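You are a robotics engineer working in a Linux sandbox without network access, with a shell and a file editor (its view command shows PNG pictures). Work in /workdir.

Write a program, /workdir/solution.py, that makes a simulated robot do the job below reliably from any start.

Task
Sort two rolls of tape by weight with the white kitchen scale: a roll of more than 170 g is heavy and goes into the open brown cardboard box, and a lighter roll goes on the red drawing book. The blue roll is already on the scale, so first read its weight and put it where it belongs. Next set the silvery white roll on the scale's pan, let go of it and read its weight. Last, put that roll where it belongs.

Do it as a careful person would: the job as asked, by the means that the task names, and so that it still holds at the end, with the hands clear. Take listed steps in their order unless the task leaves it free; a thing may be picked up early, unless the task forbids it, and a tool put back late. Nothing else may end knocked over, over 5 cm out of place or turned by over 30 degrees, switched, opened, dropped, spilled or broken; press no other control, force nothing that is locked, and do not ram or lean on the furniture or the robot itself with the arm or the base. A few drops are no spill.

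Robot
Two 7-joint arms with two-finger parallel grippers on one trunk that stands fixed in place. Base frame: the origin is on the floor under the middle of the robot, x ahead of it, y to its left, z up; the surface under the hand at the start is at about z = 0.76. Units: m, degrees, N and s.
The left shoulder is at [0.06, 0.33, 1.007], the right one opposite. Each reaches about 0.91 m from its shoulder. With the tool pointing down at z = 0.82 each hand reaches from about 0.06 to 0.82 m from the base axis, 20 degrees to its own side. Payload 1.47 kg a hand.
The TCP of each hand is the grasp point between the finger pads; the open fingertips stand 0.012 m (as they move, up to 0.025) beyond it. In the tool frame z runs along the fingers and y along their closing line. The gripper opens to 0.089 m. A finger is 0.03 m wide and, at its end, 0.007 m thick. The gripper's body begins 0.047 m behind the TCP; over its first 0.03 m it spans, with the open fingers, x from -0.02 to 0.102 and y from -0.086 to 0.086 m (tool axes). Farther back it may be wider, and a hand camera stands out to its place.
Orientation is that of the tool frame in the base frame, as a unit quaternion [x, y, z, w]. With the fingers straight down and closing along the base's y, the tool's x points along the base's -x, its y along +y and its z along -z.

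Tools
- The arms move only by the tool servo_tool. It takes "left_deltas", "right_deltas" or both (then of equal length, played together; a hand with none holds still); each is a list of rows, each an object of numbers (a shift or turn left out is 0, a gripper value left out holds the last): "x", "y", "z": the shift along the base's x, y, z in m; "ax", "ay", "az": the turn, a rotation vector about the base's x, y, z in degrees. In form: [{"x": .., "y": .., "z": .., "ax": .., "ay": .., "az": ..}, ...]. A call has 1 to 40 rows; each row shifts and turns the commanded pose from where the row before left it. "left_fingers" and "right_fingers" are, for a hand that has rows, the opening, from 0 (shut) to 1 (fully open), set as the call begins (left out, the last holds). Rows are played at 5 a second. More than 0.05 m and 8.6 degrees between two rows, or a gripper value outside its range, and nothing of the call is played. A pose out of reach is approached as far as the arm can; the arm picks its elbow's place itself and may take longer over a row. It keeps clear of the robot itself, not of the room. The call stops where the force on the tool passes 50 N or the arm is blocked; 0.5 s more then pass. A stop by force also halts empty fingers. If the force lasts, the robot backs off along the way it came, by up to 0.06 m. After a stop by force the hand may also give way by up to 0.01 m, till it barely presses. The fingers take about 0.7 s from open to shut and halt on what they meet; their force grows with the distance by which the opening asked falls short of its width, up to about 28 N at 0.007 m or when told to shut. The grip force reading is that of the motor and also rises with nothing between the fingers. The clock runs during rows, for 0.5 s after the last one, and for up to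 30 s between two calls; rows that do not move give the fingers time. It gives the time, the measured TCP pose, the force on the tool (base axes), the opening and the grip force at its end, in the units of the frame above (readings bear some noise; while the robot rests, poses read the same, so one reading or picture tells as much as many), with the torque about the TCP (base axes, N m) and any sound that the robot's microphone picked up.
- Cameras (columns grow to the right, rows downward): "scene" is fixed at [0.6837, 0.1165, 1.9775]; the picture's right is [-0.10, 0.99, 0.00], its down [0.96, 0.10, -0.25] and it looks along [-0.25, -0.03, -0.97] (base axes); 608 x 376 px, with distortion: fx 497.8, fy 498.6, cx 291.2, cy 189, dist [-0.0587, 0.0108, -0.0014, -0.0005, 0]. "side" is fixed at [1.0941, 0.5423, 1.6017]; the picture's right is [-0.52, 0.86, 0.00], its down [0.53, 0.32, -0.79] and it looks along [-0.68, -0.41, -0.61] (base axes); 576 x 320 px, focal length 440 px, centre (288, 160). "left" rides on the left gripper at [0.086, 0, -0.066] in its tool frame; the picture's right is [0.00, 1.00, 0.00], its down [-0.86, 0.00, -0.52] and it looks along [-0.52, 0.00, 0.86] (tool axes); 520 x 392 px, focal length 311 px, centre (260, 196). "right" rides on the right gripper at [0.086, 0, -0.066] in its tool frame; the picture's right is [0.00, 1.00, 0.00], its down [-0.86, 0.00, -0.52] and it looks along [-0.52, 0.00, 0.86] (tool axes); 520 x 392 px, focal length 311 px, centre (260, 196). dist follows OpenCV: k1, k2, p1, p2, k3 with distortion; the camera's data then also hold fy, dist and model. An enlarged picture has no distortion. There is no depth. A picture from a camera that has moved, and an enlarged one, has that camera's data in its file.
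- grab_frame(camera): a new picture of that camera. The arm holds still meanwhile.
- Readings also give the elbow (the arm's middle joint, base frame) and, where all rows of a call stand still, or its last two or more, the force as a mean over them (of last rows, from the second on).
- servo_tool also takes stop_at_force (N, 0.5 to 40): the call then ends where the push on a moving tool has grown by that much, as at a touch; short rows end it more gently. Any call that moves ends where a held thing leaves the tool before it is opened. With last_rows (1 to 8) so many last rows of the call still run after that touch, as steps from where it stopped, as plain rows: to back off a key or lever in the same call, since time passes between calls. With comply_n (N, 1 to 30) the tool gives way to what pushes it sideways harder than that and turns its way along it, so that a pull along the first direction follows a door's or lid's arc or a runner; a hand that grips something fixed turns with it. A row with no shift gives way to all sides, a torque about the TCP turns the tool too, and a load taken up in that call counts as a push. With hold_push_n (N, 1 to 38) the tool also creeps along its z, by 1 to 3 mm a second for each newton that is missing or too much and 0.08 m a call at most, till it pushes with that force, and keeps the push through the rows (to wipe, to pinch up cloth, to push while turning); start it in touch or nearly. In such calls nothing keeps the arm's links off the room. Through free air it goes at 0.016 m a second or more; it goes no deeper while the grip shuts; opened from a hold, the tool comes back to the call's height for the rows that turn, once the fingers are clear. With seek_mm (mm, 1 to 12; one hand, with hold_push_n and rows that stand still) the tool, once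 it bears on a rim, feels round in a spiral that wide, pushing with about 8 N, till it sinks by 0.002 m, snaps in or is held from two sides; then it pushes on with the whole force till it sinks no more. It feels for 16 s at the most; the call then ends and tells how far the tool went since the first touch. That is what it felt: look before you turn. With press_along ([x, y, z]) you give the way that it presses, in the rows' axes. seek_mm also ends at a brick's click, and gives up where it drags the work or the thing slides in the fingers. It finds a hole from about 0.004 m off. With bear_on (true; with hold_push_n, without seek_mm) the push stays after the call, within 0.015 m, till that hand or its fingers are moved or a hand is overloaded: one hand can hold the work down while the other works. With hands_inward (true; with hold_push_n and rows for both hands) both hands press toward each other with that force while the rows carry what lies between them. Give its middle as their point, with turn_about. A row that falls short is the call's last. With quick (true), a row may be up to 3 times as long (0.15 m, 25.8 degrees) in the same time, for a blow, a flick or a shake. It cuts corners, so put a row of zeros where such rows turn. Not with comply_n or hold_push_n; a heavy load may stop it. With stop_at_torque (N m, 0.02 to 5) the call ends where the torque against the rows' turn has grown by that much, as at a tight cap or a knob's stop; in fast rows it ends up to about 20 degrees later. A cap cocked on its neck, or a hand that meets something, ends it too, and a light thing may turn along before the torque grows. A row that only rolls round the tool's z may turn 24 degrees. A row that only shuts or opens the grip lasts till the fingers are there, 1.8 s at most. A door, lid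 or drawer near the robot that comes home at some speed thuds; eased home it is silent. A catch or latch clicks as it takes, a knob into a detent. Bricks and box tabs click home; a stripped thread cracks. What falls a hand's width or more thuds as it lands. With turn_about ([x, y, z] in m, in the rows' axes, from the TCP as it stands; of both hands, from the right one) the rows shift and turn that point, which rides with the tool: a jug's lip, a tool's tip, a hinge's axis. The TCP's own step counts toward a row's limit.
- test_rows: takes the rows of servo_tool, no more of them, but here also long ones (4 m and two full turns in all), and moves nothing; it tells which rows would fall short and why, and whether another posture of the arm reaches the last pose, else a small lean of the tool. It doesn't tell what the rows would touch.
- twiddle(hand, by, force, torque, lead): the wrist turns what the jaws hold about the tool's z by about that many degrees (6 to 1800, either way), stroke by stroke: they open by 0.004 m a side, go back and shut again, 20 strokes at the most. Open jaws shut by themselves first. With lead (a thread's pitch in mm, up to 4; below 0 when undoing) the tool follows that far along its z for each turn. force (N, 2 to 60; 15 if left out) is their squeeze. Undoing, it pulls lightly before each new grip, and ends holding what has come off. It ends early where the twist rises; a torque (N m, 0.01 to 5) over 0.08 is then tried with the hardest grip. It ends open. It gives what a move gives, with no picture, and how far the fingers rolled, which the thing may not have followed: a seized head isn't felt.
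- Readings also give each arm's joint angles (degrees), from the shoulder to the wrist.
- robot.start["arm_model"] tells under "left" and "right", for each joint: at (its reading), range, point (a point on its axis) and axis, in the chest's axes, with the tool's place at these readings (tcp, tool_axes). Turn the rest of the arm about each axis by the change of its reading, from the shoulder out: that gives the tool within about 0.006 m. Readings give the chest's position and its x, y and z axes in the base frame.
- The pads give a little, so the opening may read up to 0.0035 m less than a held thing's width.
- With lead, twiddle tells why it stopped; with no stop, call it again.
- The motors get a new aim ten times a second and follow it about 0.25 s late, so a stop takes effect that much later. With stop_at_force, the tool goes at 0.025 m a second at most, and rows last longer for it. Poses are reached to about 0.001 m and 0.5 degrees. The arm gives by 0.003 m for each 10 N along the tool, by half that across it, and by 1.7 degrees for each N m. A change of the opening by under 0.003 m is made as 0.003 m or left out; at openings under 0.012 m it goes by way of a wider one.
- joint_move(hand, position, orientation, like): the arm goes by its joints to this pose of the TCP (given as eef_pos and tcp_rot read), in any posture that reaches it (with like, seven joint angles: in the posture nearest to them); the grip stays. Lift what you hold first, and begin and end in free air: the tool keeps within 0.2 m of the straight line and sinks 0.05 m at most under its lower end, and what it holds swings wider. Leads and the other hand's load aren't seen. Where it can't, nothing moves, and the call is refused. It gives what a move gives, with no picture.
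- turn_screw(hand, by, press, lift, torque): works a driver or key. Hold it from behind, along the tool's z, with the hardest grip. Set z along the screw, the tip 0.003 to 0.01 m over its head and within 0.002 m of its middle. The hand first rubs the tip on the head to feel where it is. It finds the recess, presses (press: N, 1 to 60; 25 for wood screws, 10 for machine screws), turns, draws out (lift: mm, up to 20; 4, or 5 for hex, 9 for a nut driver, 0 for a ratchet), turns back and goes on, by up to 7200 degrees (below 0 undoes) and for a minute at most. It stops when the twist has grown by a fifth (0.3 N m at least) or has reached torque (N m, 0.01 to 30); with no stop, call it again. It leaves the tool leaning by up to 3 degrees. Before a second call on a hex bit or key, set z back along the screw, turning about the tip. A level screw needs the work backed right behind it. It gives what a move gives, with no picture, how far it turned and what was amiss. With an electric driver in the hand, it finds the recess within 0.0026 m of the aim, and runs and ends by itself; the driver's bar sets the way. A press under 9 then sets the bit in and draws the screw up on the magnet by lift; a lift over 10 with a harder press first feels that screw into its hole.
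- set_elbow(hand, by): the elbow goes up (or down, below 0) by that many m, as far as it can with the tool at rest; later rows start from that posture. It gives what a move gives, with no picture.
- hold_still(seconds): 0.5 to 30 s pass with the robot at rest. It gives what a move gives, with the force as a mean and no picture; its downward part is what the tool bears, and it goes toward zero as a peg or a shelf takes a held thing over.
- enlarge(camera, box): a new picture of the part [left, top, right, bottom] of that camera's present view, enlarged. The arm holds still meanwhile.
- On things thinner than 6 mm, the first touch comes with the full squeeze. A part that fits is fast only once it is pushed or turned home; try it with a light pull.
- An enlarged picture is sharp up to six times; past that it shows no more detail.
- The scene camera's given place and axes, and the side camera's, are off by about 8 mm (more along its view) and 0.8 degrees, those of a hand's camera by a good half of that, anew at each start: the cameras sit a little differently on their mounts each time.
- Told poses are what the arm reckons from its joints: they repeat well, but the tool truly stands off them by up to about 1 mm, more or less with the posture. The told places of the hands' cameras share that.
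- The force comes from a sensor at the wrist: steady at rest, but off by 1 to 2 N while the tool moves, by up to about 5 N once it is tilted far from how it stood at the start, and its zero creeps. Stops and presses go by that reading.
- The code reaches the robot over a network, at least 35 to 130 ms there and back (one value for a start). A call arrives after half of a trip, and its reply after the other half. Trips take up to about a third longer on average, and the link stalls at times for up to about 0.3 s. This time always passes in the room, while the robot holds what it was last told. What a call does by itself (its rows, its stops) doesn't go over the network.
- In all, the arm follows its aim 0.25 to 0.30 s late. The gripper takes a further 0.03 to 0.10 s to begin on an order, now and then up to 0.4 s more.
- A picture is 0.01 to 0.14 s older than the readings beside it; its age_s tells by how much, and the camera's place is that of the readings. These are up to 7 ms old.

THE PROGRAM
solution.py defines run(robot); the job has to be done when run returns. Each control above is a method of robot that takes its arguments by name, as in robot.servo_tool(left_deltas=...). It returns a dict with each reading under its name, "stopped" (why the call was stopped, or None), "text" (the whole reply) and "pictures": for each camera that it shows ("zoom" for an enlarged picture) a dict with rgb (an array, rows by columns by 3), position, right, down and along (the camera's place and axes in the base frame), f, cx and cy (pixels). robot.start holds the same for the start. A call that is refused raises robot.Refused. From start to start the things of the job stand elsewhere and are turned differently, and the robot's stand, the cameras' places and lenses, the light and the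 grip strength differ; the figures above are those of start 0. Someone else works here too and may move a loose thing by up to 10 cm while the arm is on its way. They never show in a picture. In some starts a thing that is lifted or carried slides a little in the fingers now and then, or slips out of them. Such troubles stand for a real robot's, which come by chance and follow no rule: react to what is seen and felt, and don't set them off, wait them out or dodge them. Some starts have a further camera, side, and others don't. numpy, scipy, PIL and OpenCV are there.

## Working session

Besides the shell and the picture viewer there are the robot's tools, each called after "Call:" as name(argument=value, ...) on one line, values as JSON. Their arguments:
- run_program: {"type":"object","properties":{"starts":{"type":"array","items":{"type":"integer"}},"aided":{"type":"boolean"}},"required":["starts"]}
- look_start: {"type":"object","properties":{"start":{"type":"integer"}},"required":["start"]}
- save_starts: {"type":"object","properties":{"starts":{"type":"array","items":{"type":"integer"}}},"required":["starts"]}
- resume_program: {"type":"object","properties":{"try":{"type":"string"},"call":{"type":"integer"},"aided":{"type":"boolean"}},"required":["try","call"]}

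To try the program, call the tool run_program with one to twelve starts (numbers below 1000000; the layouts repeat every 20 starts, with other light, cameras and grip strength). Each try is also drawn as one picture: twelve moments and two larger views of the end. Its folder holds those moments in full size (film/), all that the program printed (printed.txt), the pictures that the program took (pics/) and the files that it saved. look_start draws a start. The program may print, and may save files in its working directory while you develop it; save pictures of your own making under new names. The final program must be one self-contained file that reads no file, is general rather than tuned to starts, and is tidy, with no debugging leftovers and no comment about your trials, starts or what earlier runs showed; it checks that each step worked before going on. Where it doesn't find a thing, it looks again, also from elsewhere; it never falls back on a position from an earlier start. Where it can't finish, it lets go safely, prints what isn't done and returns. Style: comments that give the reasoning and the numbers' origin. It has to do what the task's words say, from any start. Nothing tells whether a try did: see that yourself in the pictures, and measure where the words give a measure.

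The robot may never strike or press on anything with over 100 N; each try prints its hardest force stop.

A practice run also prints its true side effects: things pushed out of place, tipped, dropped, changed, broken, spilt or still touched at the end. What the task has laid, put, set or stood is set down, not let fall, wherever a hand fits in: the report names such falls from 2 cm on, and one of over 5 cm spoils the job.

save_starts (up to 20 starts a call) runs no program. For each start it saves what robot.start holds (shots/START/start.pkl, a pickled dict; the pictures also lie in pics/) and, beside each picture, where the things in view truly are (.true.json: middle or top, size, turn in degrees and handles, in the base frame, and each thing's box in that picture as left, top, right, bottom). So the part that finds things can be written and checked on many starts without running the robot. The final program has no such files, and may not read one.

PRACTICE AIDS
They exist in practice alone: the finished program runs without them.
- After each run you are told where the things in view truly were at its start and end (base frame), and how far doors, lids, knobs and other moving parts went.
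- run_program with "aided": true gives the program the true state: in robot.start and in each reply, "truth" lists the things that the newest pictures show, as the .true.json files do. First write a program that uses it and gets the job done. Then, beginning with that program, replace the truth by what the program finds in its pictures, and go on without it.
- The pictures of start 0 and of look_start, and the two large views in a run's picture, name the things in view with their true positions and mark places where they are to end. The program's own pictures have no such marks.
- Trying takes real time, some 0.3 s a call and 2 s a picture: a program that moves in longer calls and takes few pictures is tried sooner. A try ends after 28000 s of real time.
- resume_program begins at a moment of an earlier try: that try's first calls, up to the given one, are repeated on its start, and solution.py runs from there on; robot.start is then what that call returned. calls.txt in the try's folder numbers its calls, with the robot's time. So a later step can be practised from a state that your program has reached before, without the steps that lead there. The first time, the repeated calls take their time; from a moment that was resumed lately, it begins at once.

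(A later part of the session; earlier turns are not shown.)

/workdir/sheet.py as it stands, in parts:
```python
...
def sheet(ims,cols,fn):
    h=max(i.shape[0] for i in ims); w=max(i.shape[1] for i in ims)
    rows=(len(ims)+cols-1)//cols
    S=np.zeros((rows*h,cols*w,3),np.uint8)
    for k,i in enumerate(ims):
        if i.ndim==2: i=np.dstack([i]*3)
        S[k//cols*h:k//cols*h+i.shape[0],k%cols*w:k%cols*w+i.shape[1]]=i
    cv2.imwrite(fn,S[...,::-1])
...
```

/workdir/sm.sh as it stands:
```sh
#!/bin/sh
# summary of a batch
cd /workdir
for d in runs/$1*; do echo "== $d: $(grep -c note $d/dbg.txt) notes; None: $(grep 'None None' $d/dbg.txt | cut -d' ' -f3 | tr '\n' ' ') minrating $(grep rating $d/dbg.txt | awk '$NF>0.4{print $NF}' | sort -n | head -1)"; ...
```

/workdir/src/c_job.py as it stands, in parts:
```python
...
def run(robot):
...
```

Call:
run_program(starts=[0,6,7,8,10,11,12,13])

```text
start 0: the program ran to its end; ended at 215 s after 120 calls; force stops 0; side effects: none; picture: runs/010_start0/film.png
truly, at the start (base frame, m): masking tape middle [0.478, -0.03, 0.79], turned -90.0 degrees; drawing book middle [0.436, -0.299, 0.765], turned -73.0 degrees; duct tape middle [0.509, 0.146, 0.784], turned -80.0 degrees; kitchen scale pan top [0.478, -0.03, 0.778], turned -90.0 degrees; open cardboard box middle [0.482, 0.427, 0.84], turned 0.0 degrees
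truly, at the end (base frame, m): masking tape middle [0.44, -0.296, 0.783], turned -145.0 degrees; drawing book middle [0.436, -0.299, 0.765], turned -73.0 degrees; duct tape middle [0.474, 0.458, 0.79], turned -53.0 degrees; kitchen scale pan top [0.478, -0.03, 0.778], turned -90.0 degrees; open cardboard box middle [0.48, 0.427, 0.84], turned 0.0 degrees
truly, parts that move: kitchen scale tare button slides from 0 (shut) to 2 (open) mm: -0 at the start, -0 to -0 on the way, -0 at the end; first castor fork turns from 0 (shut) to 360 (open) degrees: -0 at the start, -0 to -0 on the way, -0 at the end; first castor wheel turns from 0 (shut) to 360 (open) degrees: -0 at the start, -0 to -0 on the way, -0 at the end; second castor fork turns from 0 (shut) to 360 (open) degrees: -0 at the start, -0 to -0 on the way, -0 at the end; second castor wheel turns from 0 (shut) to 360 (open) degrees: 0 at the start, 0 to 0 on the way, 0 at the end
The blue roll weighs 100 g.
Trying again, as the blue roll isn't where it was.
Looking from where the hand is, as the right hand fell short (out of reach).
The silvery roll weighs 240 g.
Both rolls are sorted.

start 6: the program ran to its end; ended at 176 s after 109 calls; force stops 0; side effects: none; picture: runs/010_start6/film.png
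truly, at the start (base frame, m): masking tape middle [0.378, -0.13, 0.79], turned -90.0 degrees; drawing book middle [0.408, -0.366, 0.765], turned -69.0 degrees; duct tape middle [0.295, 0.087, 0.784], turned 5.0 degrees; kitchen scale pan top [0.378, -0.13, 0.778], turned -90.0 degrees; open cardboard box middle [0.382, 0.327, 0.84], turned 0.0 degrees; kitchen scale middle [0.36, -0.13, 0.769], turned -90.0 degrees; kitchen scale tare button middle [0.274, -0.185, 0.779], slid to -0.0 (shut 0.0, open 0.002); paper offcut middle [0.583, 0.191, 0.76], its own corners [[0.55, 0.252, 0.76], [0.608, 0.125, 0.76], [0.616, 0.129, 0.76], [0.558, 0.256, 0.76]], 100% lying open
truly, at the end (base frame, m): masking tape middle [0.406, -0.364, 0.783], turned -127.0 degrees; drawing book middle [0.408, -0.366, 0.765], turned -69.0 degrees; duct tape middle [0.38, 0.354, 0.79], turned 65.0 degrees; kitchen scale pan top [0.378, -0.13, 0.778], turned -90.0 degrees; open cardboard box middle [0.382, 0.327, 0.84], turned 0.0 degrees; fan rotor middle [0.557, 0.648, 1.022], turned to -0.0 degrees (shut 0.0, open 360.0); fan dial middle [0.584, 0.695, 1.195], turned to 0.0 degrees (shut 0.0, open 90.0); castor fan middle [0.585, 0.697, 0.999], turned -120.0 degrees
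truly, parts that move: kitchen scale tare button slides from 0 (shut) to 2 (open) mm: -0 at the start, -0 to -0 on the way, -0 at the end; fan rotor turns from 0 (shut) to 360 (open) degrees: -0 at the start, -0 to -0 on the way, -0 at the end; fan dial turns from 0 (shut) to 90 (open) degrees: 0 at the start, 0 to 0 on the way, 0 at the end; first castor fork turns from 0 (shut) to 360 (open) degrees: -0 at the start, -0 to -0 on the way, -0 at the end; first castor wheel turns from 0 (shut) to 360 (open) degrees: -0 at the start, -0 to -0 on the way, -0 at the end; second castor fork turns from 0 (shut) to 360 (open) degrees: -0 at the start, -0 to -0 on the way, -0 at the end; second castor wheel turns from 0 (shut) to 360 (open) degrees: 0 at the start, 0 to 0 on the way, 0 at the end
The blue roll weighs 100 g.
The silvery roll weighs 240 g.
Both rolls are sorted.

start 7: the program ran to its end; ended at 214 s after 120 calls; force stops 0; side effects: none; picture: runs/010_start7/film.png
truly, at the start (base frame, m): masking tape middle [0.428, -0.03, 0.79], turned -90.0 degrees; drawing book middle [0.481, -0.312, 0.765], turned -170.0 degrees; duct tape middle [0.512, 0.154, 0.784], turned 129.0 degrees; kitchen scale pan top [0.428, -0.03, 0.778], turned -90.0 degrees; open cardboard box middle [0.423, 0.436, 0.84], turned -176.0 degrees; kitchen scale tare button middle [0.324, -0.085, 0.779], slid to -0.0 (shut 0.0, open 0.002); kitchen scale middle [0.41, -0.03, 0.769], turned -90.0 degrees
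truly, at the end (base frame, m): masking tape middle [0.482, -0.313, 0.783], turned -131.0 degrees; drawing book middle [0.481, -0.312, 0.765], turned -170.0 degrees; duct tape middle [0.424, 0.465, 0.79], turned -177.0 degrees; kitchen scale pan top [0.428, -0.03, 0.778], turned -90.0 degrees; open cardboard box middle [0.423, 0.436, 0.84], turned -176.0 degrees; fan rotor middle [0.607, 0.748, 1.022], turned to -0.0 degrees (shut 0.0, open 360.0)
truly, parts that move: kitchen scale tare button slides from 0 (shut) to 2 (open) mm: -0 at the start, -0 to -0 on the way, -0 at the end; fan rotor turns from 0 (shut) to 360 (open) degrees: -0 at the start, -0 to -0 on the way, -0 at the end; first castor fork turns from 0 (shut) to 360 (open) degrees: -0 at the start, -0 to -0 on the way, -0 at the end; first castor wheel turns from 0 (shut) to 360 (open) degrees: -0 at the start, -0 to -0 on the way, -0 at the end; second castor fork turns from 0 (shut) to 360 (open) degrees: -0 at the start, -0 to -0 on the way, -0 at the end; second castor wheel turns from 0 (shut) to 360 (open) degrees: 0 at the start, 0 to 0 on the way, 0 at the end
The blue roll weighs 100 g.
Trying again, as the blue roll isn't where it was.
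Looking from where the hand is, as the right hand fell short (out of reach).
The silvery roll weighs 240 g.
Both rolls are sorted.

start 8: the program ran to its end; ended at 211 s after 126 calls; force stops 0; side effects: none; picture: runs/010_start8/film.png
truly, at the start (base frame, m): masking tape middle [0.478, -0.03, 0.79], turned -90.0 degrees; drawing book middle [0.518, -0.295, 0.765], turned 110.0 degrees; duct tape middle [0.379, 0.192, 0.784], turned -70.0 degrees; kitchen scale pan top [0.478, -0.03, 0.778], turned -90.0 degrees; open cardboard box middle [0.482, 0.427, 0.84], turned 0.0 degrees; kitchen scale tare button middle [0.374, -0.085, 0.779], slid to -0.0 (shut 0.0, open 0.002); kitchen scale middle [0.46, -0.03, 0.769], turned -90.0 degrees
truly, at the end (base frame, m): masking tape middle [0.518, -0.295, 0.783], turned -122.0 degrees; drawing book middle [0.518, -0.295, 0.765], turned 110.0 degrees; duct tape middle [0.482, 0.457, 0.79], turned -13.0 degrees; kitchen scale pan top [0.478, -0.03, 0.778], turned -90.0 degrees; open cardboard box middle [0.482, 0.427, 0.84], turned 0.0 degrees
truly, parts that move: kitchen scale tare button slides from 0 (shut) to 2 (open) mm: -0 at the start, -0 to -0 on the way, -0 at the end; second castor fork turns from 0 (shut) to 360 (open) degrees: -0 at the start, -0 to -0 on the way, -0 at the end; second castor wheel turns from 0 (shut) to 360 (open) degrees: 0 at the start, 0 to 0 on the way, 0 at the end
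The blue roll weighs 100 g.
Trying again, as the blue roll isn't where it was.
The silvery roll weighs 240 g.
Both rolls are sorted.

start 10: the program ran to its end; ended at 187 s after 111 calls; force stops 0; side effects: none; picture: runs/010_start10/film.png
truly, at the start (base frame, m): masking tape middle [0.378, -0.03, 0.79], turned -90.0 degrees; drawing book middle [0.43, -0.295, 0.765], turned 40.0 degrees; duct tape middle [0.333, 0.196, 0.784], turned -81.0 degrees; kitchen scale pan top [0.378, -0.03, 0.778], turned -90.0 degrees; open cardboard box middle [0.382, 0.427, 0.84], turned 0.0 degrees; kitchen scale tare button middle [0.274, -0.085, 0.779], slid to -0.0 (shut 0.0, open 0.002); kitchen scale middle [0.36, -0.03, 0.769], turned -90.0 degrees
truly, at the end (base frame, m): masking tape middle [0.433, -0.294, 0.783], turned -128.0 degrees; drawing book middle [0.43, -0.295, 0.765], turned 40.0 degrees; duct tape middle [0.378, 0.457, 0.79], turned -43.0 degrees; kitchen scale pan top [0.378, -0.03, 0.778], turned -90.0 degrees; open cardboard box middle [0.382, 0.427, 0.84], turned 0.0 degrees; fan rotor middle [0.557, 0.748, 1.022], turned to -0.0 degrees (shut 0.0, open 360.0)
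truly, parts that move: kitchen scale tare button slides from 0 (shut) to 2 (open) mm: -0 at the start, -0 to -0 on the way, -0 at the end; fan rotor turns from 0 (shut) to 360 (open) degrees: -0 at the start, -0 to -0 on the way, -0 at the end; second castor wheel turns from 0 (shut) to 360 (open) degrees: 0 at the start, 0 to 0 on the way, 0 at the end; first castor wheel turns from 0 (shut) to 360 (open) degrees: -0 at the start, -0 to -0 on the way, -0 at the end; second castor fork turns from 0 (shut) to 360 (open) degrees: -0 at the start, -0 to -0 on the way, -0 at the end
The blue roll weighs 100 g.
The silvery roll weighs 240 g.
Both rolls are sorted.

start 11: the program ran to its end; ended at 188 s after 115 calls; force stops 0; side effects: none; picture: runs/010_start11/film.png
truly, at the start (base frame, m): masking tape middle [0.378, -0.08, 0.79], turned -90.0 degrees; drawing book middle [0.375, -0.337, 0.765], turned -82.0 degrees; duct tape middle [0.274, 0.12, 0.784], turned -63.0 degrees; kitchen scale pan top [0.378, -0.08, 0.778], turned -90.0 degrees; open cardboard box middle [0.382, 0.377, 0.84], turned 0.0 degrees; kitchen scale middle [0.36, -0.08, 0.769], turned -90.0 degrees; kitchen scale tare button middle [0.274, -0.135, 0.779], slid to -0.0 (shut 0.0, open 0.002)
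truly, at the end (base frame, m): masking tape middle [0.374, -0.337, 0.783], turned -130.0 degrees; drawing book middle [0.375, -0.337, 0.765], turned -83.0 degrees; duct tape middle [0.371, 0.415, 0.79], turned -50.0 degrees; kitchen scale pan top [0.378, -0.08, 0.778], turned -90.0 degrees; open cardboard box middle [0.382, 0.377, 0.84], turned 0.0 degrees; fan rotor middle [0.557, 0.698, 1.022], turned to -0.0 degrees (shut 0.0, open 360.0); castor fan middle [0.585, 0.747, 0.999], turned -120.0 degrees
truly, parts that move: kitchen scale tare button slides from 0 (shut) to 2 (open) mm: -0 at the start, -0 to -0 on the way, -0 at the end; fan rotor turns from 0 (shut) to 360 (open) degrees: -0 at the start, -0 to -0 on the way, -0 at the end; second castor fork turns from 0 (shut) to 360 (open) degrees: -0 at the start, -0 to -0 on the way, -0 at the end; second castor wheel turns from 0 (shut) to 360 (open) degrees: 0 at the start, 0 to 0 on the way, 0 at the end
The blue roll weighs 100 g.
The silvery roll weighs 240 g.
Both rolls are sorted.

start 12: the program ran to its end; ended at 187 s after 111 calls; force stops 0; side effects: none; picture: runs/010_start12/film.png
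truly, at the start (base frame, m): masking tape middle [0.428, -0.03, 0.79], turned -90.0 degrees; drawing book middle [0.461, -0.334, 0.765], turned -79.0 degrees; duct tape middle [0.496, 0.192, 0.784], turned 82.0 degrees; kitchen scale pan top [0.428, -0.03, 0.778], turned -90.0 degrees; open cardboard box middle [0.432, 0.427, 0.84], turned 0.0 degrees; kitchen scale tare button middle [0.324, -0.085, 0.779], slid to -0.0 (shut 0.0, open 0.002); kitchen scale middle [0.41, -0.03, 0.769], turned -90.0 degrees
truly, at the end (base frame, m): masking tape middle [0.458, -0.334, 0.783], turned -130.0 degrees; drawing book middle [0.461, -0.334, 0.765], turned -79.0 degrees; duct tape middle [0.43, 0.457, 0.79], turned 147.0 degrees; kitchen scale pan top [0.428, -0.03, 0.778], turned -90.0 degrees; open cardboard box middle [0.432, 0.427, 0.84], turned 0.0 degrees; fan rotor middle [0.607, 0.748, 1.022], turned to -0.0 degrees (shut 0.0, open 360.0)
truly, parts that move: kitchen scale tare button slides from 0 (shut) to 2 (open) mm: -0 at the start, -0 to -0 on the way, -0 at the end; fan rotor turns from 0 (shut) to 360 (open) degrees: -0 at the start, -0 to -0 on the way, -0 at the end; first castor wheel turns from 0 (shut) to 360 (open) degrees: -0 at the start, -0 to -0 on the way, -0 at the end; second castor fork turns from 0 (shut) to 360 (open) degrees: -0 at the start, -0 to -0 on the way, -0 at the end; second castor wheel turns from 0 (shut) to 360 (open) degrees: 0 at the start, 0 to 0 on the way, 0 at the end
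The blue roll weighs 100 g.
The silvery roll weighs 240 g.
Both rolls are sorted.

start 13: the program ran to its end; ended at 216 s after 140 calls; force stops 0; side effects: none; picture: runs/010_start13/film.png
truly, at the start (base frame, m): masking tape middle [0.428, -0.08, 0.79], turned -90.0 degrees; drawing book middle [0.505, -0.348, 0.765], turned 170.0 degrees; duct tape middle [0.383, 0.082, 0.784], turned -84.0 degrees; kitchen scale pan top [0.428, -0.08, 0.778], turned -90.0 degrees; open cardboard box middle [0.409, 0.354, 0.84], turned 178.0 degrees
truly, at the end (base frame, m): masking tape middle [0.503, -0.354, 0.783], turned -93.0 degrees; drawing book middle [0.505, -0.348, 0.765], turned 170.0 degrees; duct tape middle [0.409, 0.381, 0.79], turned 64.0 degrees; kitchen scale pan top [0.428, -0.08, 0.778], turned -90.0 degrees; open cardboard box middle [0.409, 0.354, 0.84], turned 178.0 degrees; fan rotor middle [0.607, 0.698, 1.022], turned to -0.0 degrees (shut 0.0, open 360.0)
truly, parts that move: fan rotor turns from 0 (shut) to 360 (open) degrees: -0 at the start, -0 to -0 on the way, -0 at the end; kitchen scale tare button slides from 0 (shut) to 2 (open) mm: -0 at the start, -0 to -0 on the way, -0 at the end; notebook cover turns from 0 (shut) to 180 (open) degrees: -0 at the start, -0 to -0 on the way, -0 at the end; first castor fork turns from 0 (shut) to 360 (open) degrees: -0 at the start, -0 to -0 on the way, -0 at the end; first castor wheel turns from 0 (shut) to 360 (open) degrees: -0 at the start, -0 to -0 on the way, -0 at the end; second castor wheel turns from 0 (shut) to 360 (open) degrees: 0 at the start, 0 to 0 on the way, 0 at the end
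The blue roll weighs 100 g.
Trying again, as the blue roll isn't where it was.
The silvery roll weighs 240 g.
Both rolls are sorted.
```

```bash
cd /workdir; ./sm.sh 010; echo; grep -E "servo|note|plan" runs/010_start0/dbg.txt | sed 's/DBG //; s/ None \[\]//' | awk '/plan/{n++} n==2' | cut -c1-175 | head -24 | tail -22
```

```text
== runs/010_start0: 32 notes; None: drawing  minrating 0.68
plan right 1 0.035 -19 0.035 -50;plan right 1 0.034 6 0.035 -50;held 0.62 [ 1.6 -1.6 -1.5] 0.8;touch -0.8 ;plan left 1 0.034 63 0.035 15;held 0.51 [-1.6 -0. -2.1] 0.6;touch -0.8 ;plan left -1 0.035 15 0.027 92;held 0.44 [ 2. 2.3 -2. ] 0.7;touch -0.9 ;
== runs/010_start10: 30 notes; None: drawing  minrating 0.71
plan right 1 0.035 -12 0.035 -50;held 0.62 [ 1. 0.2 -1.5] 1.2;touch -0.1 ;plan left -1 0.035 29 0.033 -13;held 0.29 [ 1.6 -3.1 -0.6] 1.1;touch -0.9 ;plan left 1 0.035 7 0.03 87;held 0.28 [-0.7 1.8 -3.8] 0.9;touch 1.0 ;
== runs/010_start11: 33 notes; None: drawing  minrating 0.44
plan right 1 0.035 -17 0.035 -56;held 0.61 [1.6 2.6 0.1] 0.1;touch -0.3 ;plan right -1 0.033 50 0.035 -17;held 0.36 [ 0.7 -0.7 -1.4] 1.0;touch -1.2 ;plan left 1 0.035 2 0.031 90;held 0.24 [-1.2 -1.3 9.4] 4.1;touch 0.7 ;
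== runs/010_start12: 30 notes; None: drawing  minrating 0.44
plan right 1 0.035 -16 0.035 -56;held 0.79 [ 1.8 1.9 -0.6] 0.2;touch 0.0 ;plan left -1 0.034 18 0.035 10;held 0.0 [-24.2 -5.6 26.5] 19.1;touch 0.8 ;plan left 1 0.035 10 0.025 84;held 0.25 [-3.4 1. 0. ] 0.3;touch -1.0 ;
== runs/010_start13: 37 notes; None: drawing  minrating 0.48
plan right 1 0.035 -21 0.035 -58;plan right 1 0.033 -54 0.035 -58;held 0.53 [ 3.6 1. -5.5] 0.2;touch -0.5 ;plan right 1 0.011 -93 0.035 -21;held 0.29 [ 0.3 3.3 -3.7] 1.2;touch 3.9 ;plan left 1 0.035 7 0.026 83;held 0.24 [-1.6 -0.5 -0.3] 1.1;touch 0.1 ;
== runs/010_start6: 31 notes; None: scale drawing  minrating 0.68
plan right 1 0.035 -23 0.035 -61;held 0.6 [ 2.4 -0.6 -0.4] 0.2;touch -1.1 ;plan right -1 0.035 6 0.035 -23;held 0.39 [ 2. -1.2 -2.4] 0.7;touch -1.9 ;plan left 1 0.035 -1 0.031 90;held 0.26 [-3.1 -0.1 -1.4] 0.5;touch 0.7 ;
== runs/010_start7: 32 notes; None: drawing  minrating 0.68
plan right 1 0.035 -16 0.035 -53;plan right 1 0.035 -13 0.035 -53;held 0.61 [ 1.2 1.7 -0.5] 0.1;touch -0.1 ;plan left -1 0.035 44 0.035 11;held 0.32 [-2.1 -1.4 -2.3] 0.9;touch -1.6 ;plan left -1 0.035 11 0.028 96;held 0.21 [ 0.3 0.5 -2.3] 0.9;touch -0.4 ;
== runs/010_start8: 35 notes; None: drawing scale  minrating 0.44
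plan right 1 0.035 -19 0.035 -50;plan right 1 0.035 -18 0.035 -50;held 0.74 [ 2.1 2.6 -0.4] 0.3;touch -1.0 ;plan left -1 0.035 32 0.035 14;held 0.35 [ 1.1 -2.4 -3.3] 0.3;touch -2.0 ;plan left -1 0.035 14 0.029 92;held 0.0 [0. 0. 0.] 0.2;touch 12.5 ;

plan right 1 0.034 6 0.035 -50
servo right 65.3 [0.429 0.038 0.94 ] 6 0.0888 [26.0, 11.7, 20.4, 108.0, -4.6, 60.9, -137.6] [0.1489, -0.2661, 1.284] [-0.3, -0.1, 0.4]
servo right 70.1 [0.429 0.04  0.843] 6 0.0888 [29.6, 19.3, 16.5, 114.6, -7.4, 46.8, -135.6] [0.178, -0.2461, 1.2671] [-0.2, -0.2, 0.1]
servo right 71.4 [0.429 0.041 0.843] 6 0.0621 [29.6, 19.4, 16.5, 114.5, -7.4, 46.9, -135.4] [0.1791, -0.2451, 1.267] [-0.2, -0.3, 0.0]
servo right 74.4 [0.43  0.039 0.809] 6 0.0621 [29.8, 22.9, 15.9, 115.8, -9.1, 42.3, -134.5] [0.192, -0.2377, 1.257] [-0.2, -0.2, -0.1]
servo right 76.0 [0.43  0.039 0.81 ] 6 0.02 [29.9, 23.1, 15.9, 115.4, -9.2, 42.7, -134.4] [0.193, -0.237, 1.2569] [-0.1, -0.1, 0.0]
servo right 77.5 [0.43  0.038 0.892] 6 0.02 [28.0, 15.2, 18.2, 111.4, -5.7, 54.5, -136.8] [0.1631, -0.257, 1.2771] [-0.4, 0.0, -1.6]
servo right 80.6 [ 0.475 -0.268  0.893] -50 0.02 [8.0, -3.8, 0.6, 134.3, -0.4, 49.6, -120.7] [0.0931, -0.325, 1.303] [-0.4, -0.2, -1.1]
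servo right 81.6 [ 0.474 -0.266  0.892] -50 0.02 [8.1, -3.3, 0.6, 133.6, 0.4, 50.6, -121.7] [0.0949, -0.3241, 1.3029] [-0.3, -0.3, -1.2]
servo right 85.2 [ 0.474 -0.266  0.818] -50 0.02 [8.0, 5.1, 0.8, 138.4, -0.4, 37.0, -120.5] [0.1371, -0.3179, 1.2941] [-0.3, -0.3, -1.2]
servo right 88.3 [ 0.474 -0.266  0.802] -50 0.02 [8.0, 7.4, 0.8, 138.7, -0.5, 34.3, -120.3] [0.1489, -0.317, 1.2909] [-0.2, -0.3, -0.5] stopped in row 12 (right hand): the for
servo right 89.5 [ 0.474 -0.266  0.803] -50 0.0483 [8.0, 7.2, 0.8, 138.9, -0.5, 34.3, -120.3] [0.148, -0.3169, 1.2909] [-0.3, -0.2, -0.1]
servo right 91.0 [ 0.474 -0.266  0.873] -50 0.0483 [7.8, -1.7, 1.1, 135.6, -0.2, 46.5, -120.6] [0.1029, -0.3231, 1.3009] [-0.3, -0.3, -0.1]
servo right 92.2 [ 0.474 -0.266  0.873] -50 0.0883 [7.8, -1.5, 1.1, 135.2, -0.6, 46.9, -120.5] [0.104, -0.3231, 1.301] [-0.2, -0.2, -0.3]
servo right 94.0 [ 0.452 -0.316  0.971] -55 0.0883 [4.3, -10.8, -5.8, 127.1, 6.4, 69.0, -128.9] [0.0569, -0.336, 1.305] [-0.1, -0.2, -0.2]
note blue roll [ 0.44  -0.297  0.796] 0.7
servo right 96.1 [ 0.436 -0.294  1.114] -55 0.0883 [5.8, -14.8, -4.1, 107.7, 6.1, 92.0, -123.1] [0.0361, -0.336, 1.3043] [-0.2, -0.1, -0.3]
note drawing book [ 0.439 -0.3    0.   ] 18.5
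servo right 98.8 [ 0.459 -0.024  1.12 ] -23 0.0883 [22.5, 11.0, 13.3, 78.0, 4.9, 95.8, -120.7] [0.1529, -0.278, 1.285] [0.0, -0.2, -0.6]
note scale [ 0.462 -0.029  0.   ] 1.5
servo right 101.9 [0.522 0.138 0.999] -13 0.0883 [39.7, 59.0, 14.1, 21.3, -4.7, 104.6, -120.3] [0.2648, -0.1429, 1.1141] [-0.1, -0.3, -0.5]
note silvery roll [0.51  0.146 0.805] 0.4
```

```bash
cd /workdir; grep -E "servo|note|plan" runs/010_start0/dbg.txt | sed 's/DBG //; s/ None \[\]//; s/\[[^]]*,[^]]*,[^]]*,[^]]*\] \[[^]]*\]//' | awk '/plan/{n++} n==4' | cut -c1-125 | head -19; ls runs/010_start0/film; tail -22 runs/010_start0/calls.txt | cut -c1-150 | head -14; ls runs/010_start0/pics | tail -12 | grep png
```

```text
plan left -1 0.035 15 0.027 92
servo left 164.1 [ 0.493 -0.073  0.945] 14 0.0888  [0.0, 0.0, -0.3]
servo left 168.1 [ 0.493 -0.073  0.866] 14 0.0888  [0.1, 0.3, 0.0]
servo left 169.4 [ 0.493 -0.073  0.866] 14 0.0621  [0.1, 0.2, 0.0]
servo left 173.7 [ 0.494 -0.074  0.816] 15 0.0621  [0.2, 0.0, 0.0]
servo left 174.9 [ 0.493 -0.074  0.816] 15 0.0216  [0.4, -0.1, 0.1]
servo left 177.1 [ 0.493 -0.074  0.992] 15 0.0216  [0.1, 0.0, -2.7]
servo left 182.1 [0.526 0.458 0.992] 92 0.0216  [0.1, 0.1, -2.5]
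servo left 183.8 [0.524 0.458 0.992] 92 0.0216  [0.2, 0.2, -2.4]
servo left 191.4 [0.524 0.458 0.821] 92 0.0216  [0.1, 0.2, -2.2]
servo left 194.7 [0.523 0.458 0.804] 92 0.0216  [0.1, 0.2, -2.2] stopped in row 13 (left hand): the force on the tool changed
servo left 195.9 [0.524 0.458 0.804] 92 0.0483  [-0.1, -0.1, 0.2]
servo left 197.3 [0.522 0.458 0.874] 92 0.0483  [-0.1, -0.2, -0.4]
servo left 198.5 [0.523 0.458 0.875] 92 0.0883  [-0.2, 0.2, 0.0]
servo left 200.5 [0.484 0.481 0.972] 77 0.0883  [-0.1, 0.1, 0.4]
note silvery roll [0.474 0.459 0.81 ] 0.5
servo left 203.4 [0.468 0.393 1.262] 73 0.0883  [0.1, 0.1, 0.1]
note cardboard box [0.475 0.429 0.   ] -0.3
servo left 205.7 [0.331 0.471 1.2  ] 60 0.0883  [0.0, 0.2, 0.2]
00_0s.png
01_17s.png
02_29s.png
03_49s.png
04_70s.png
05_82s.png
06_102s.png
07_115s.png
08_137s.png
09_168s.png
10_191s.png
11_215s.png
99 169.4 s servo_tool
100 173.7 s servo_tool
101 174.9 s servo_tool
102 177.1 s servo_tool
103 182.1 s servo_tool
104 182.2 s grab_frame
105 183.8 s servo_tool
106 191.4 s servo_tool
107 194.7 s servo_tool
108 195.9 s servo_tool
109 197.3 s servo_tool
110 198.5 s servo_tool
111 200.5 s servo_tool
112 200.6 s grab_frame
122_left.png
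129_left.png
138_left.png
141_left.png
144_right.png
146_right.png
```

```bash
cd /workdir; grep -E "note card|calib" runs/010_start0/dbg.txt; python - <<'E'
import cv2,sys
sys.path.insert(0,'.')
from sheet import sheet
ims=[cv2.imread('runs/010_start0/'+f)[...,::-1] for f in ('film/10_191s.png','pics/129_left.png','film/08_137s.png')]
print([i.shape for i in ims]); sheet([cv2.resize(i,(600,int(600*i.shape[0]/i.shape[1]))) for i in ims],3,'pics/run.png')
E
```

```text
DBG note cardboard box [0.489 0.433 0.   ] 0.3
DBG calib left [ 6.  -1.6 -7.8] [0.4]
DBG calib right [ 0.1 -1.8  3.8] [0.4]
DBG note cardboard box [0.478 0.428 0.   ] -0.6
DBG note cardboard box [0.475 0.429 0.   ] -0.3
[(400, 640, 3), (392, 520, 3), (400, 640, 3)]
```

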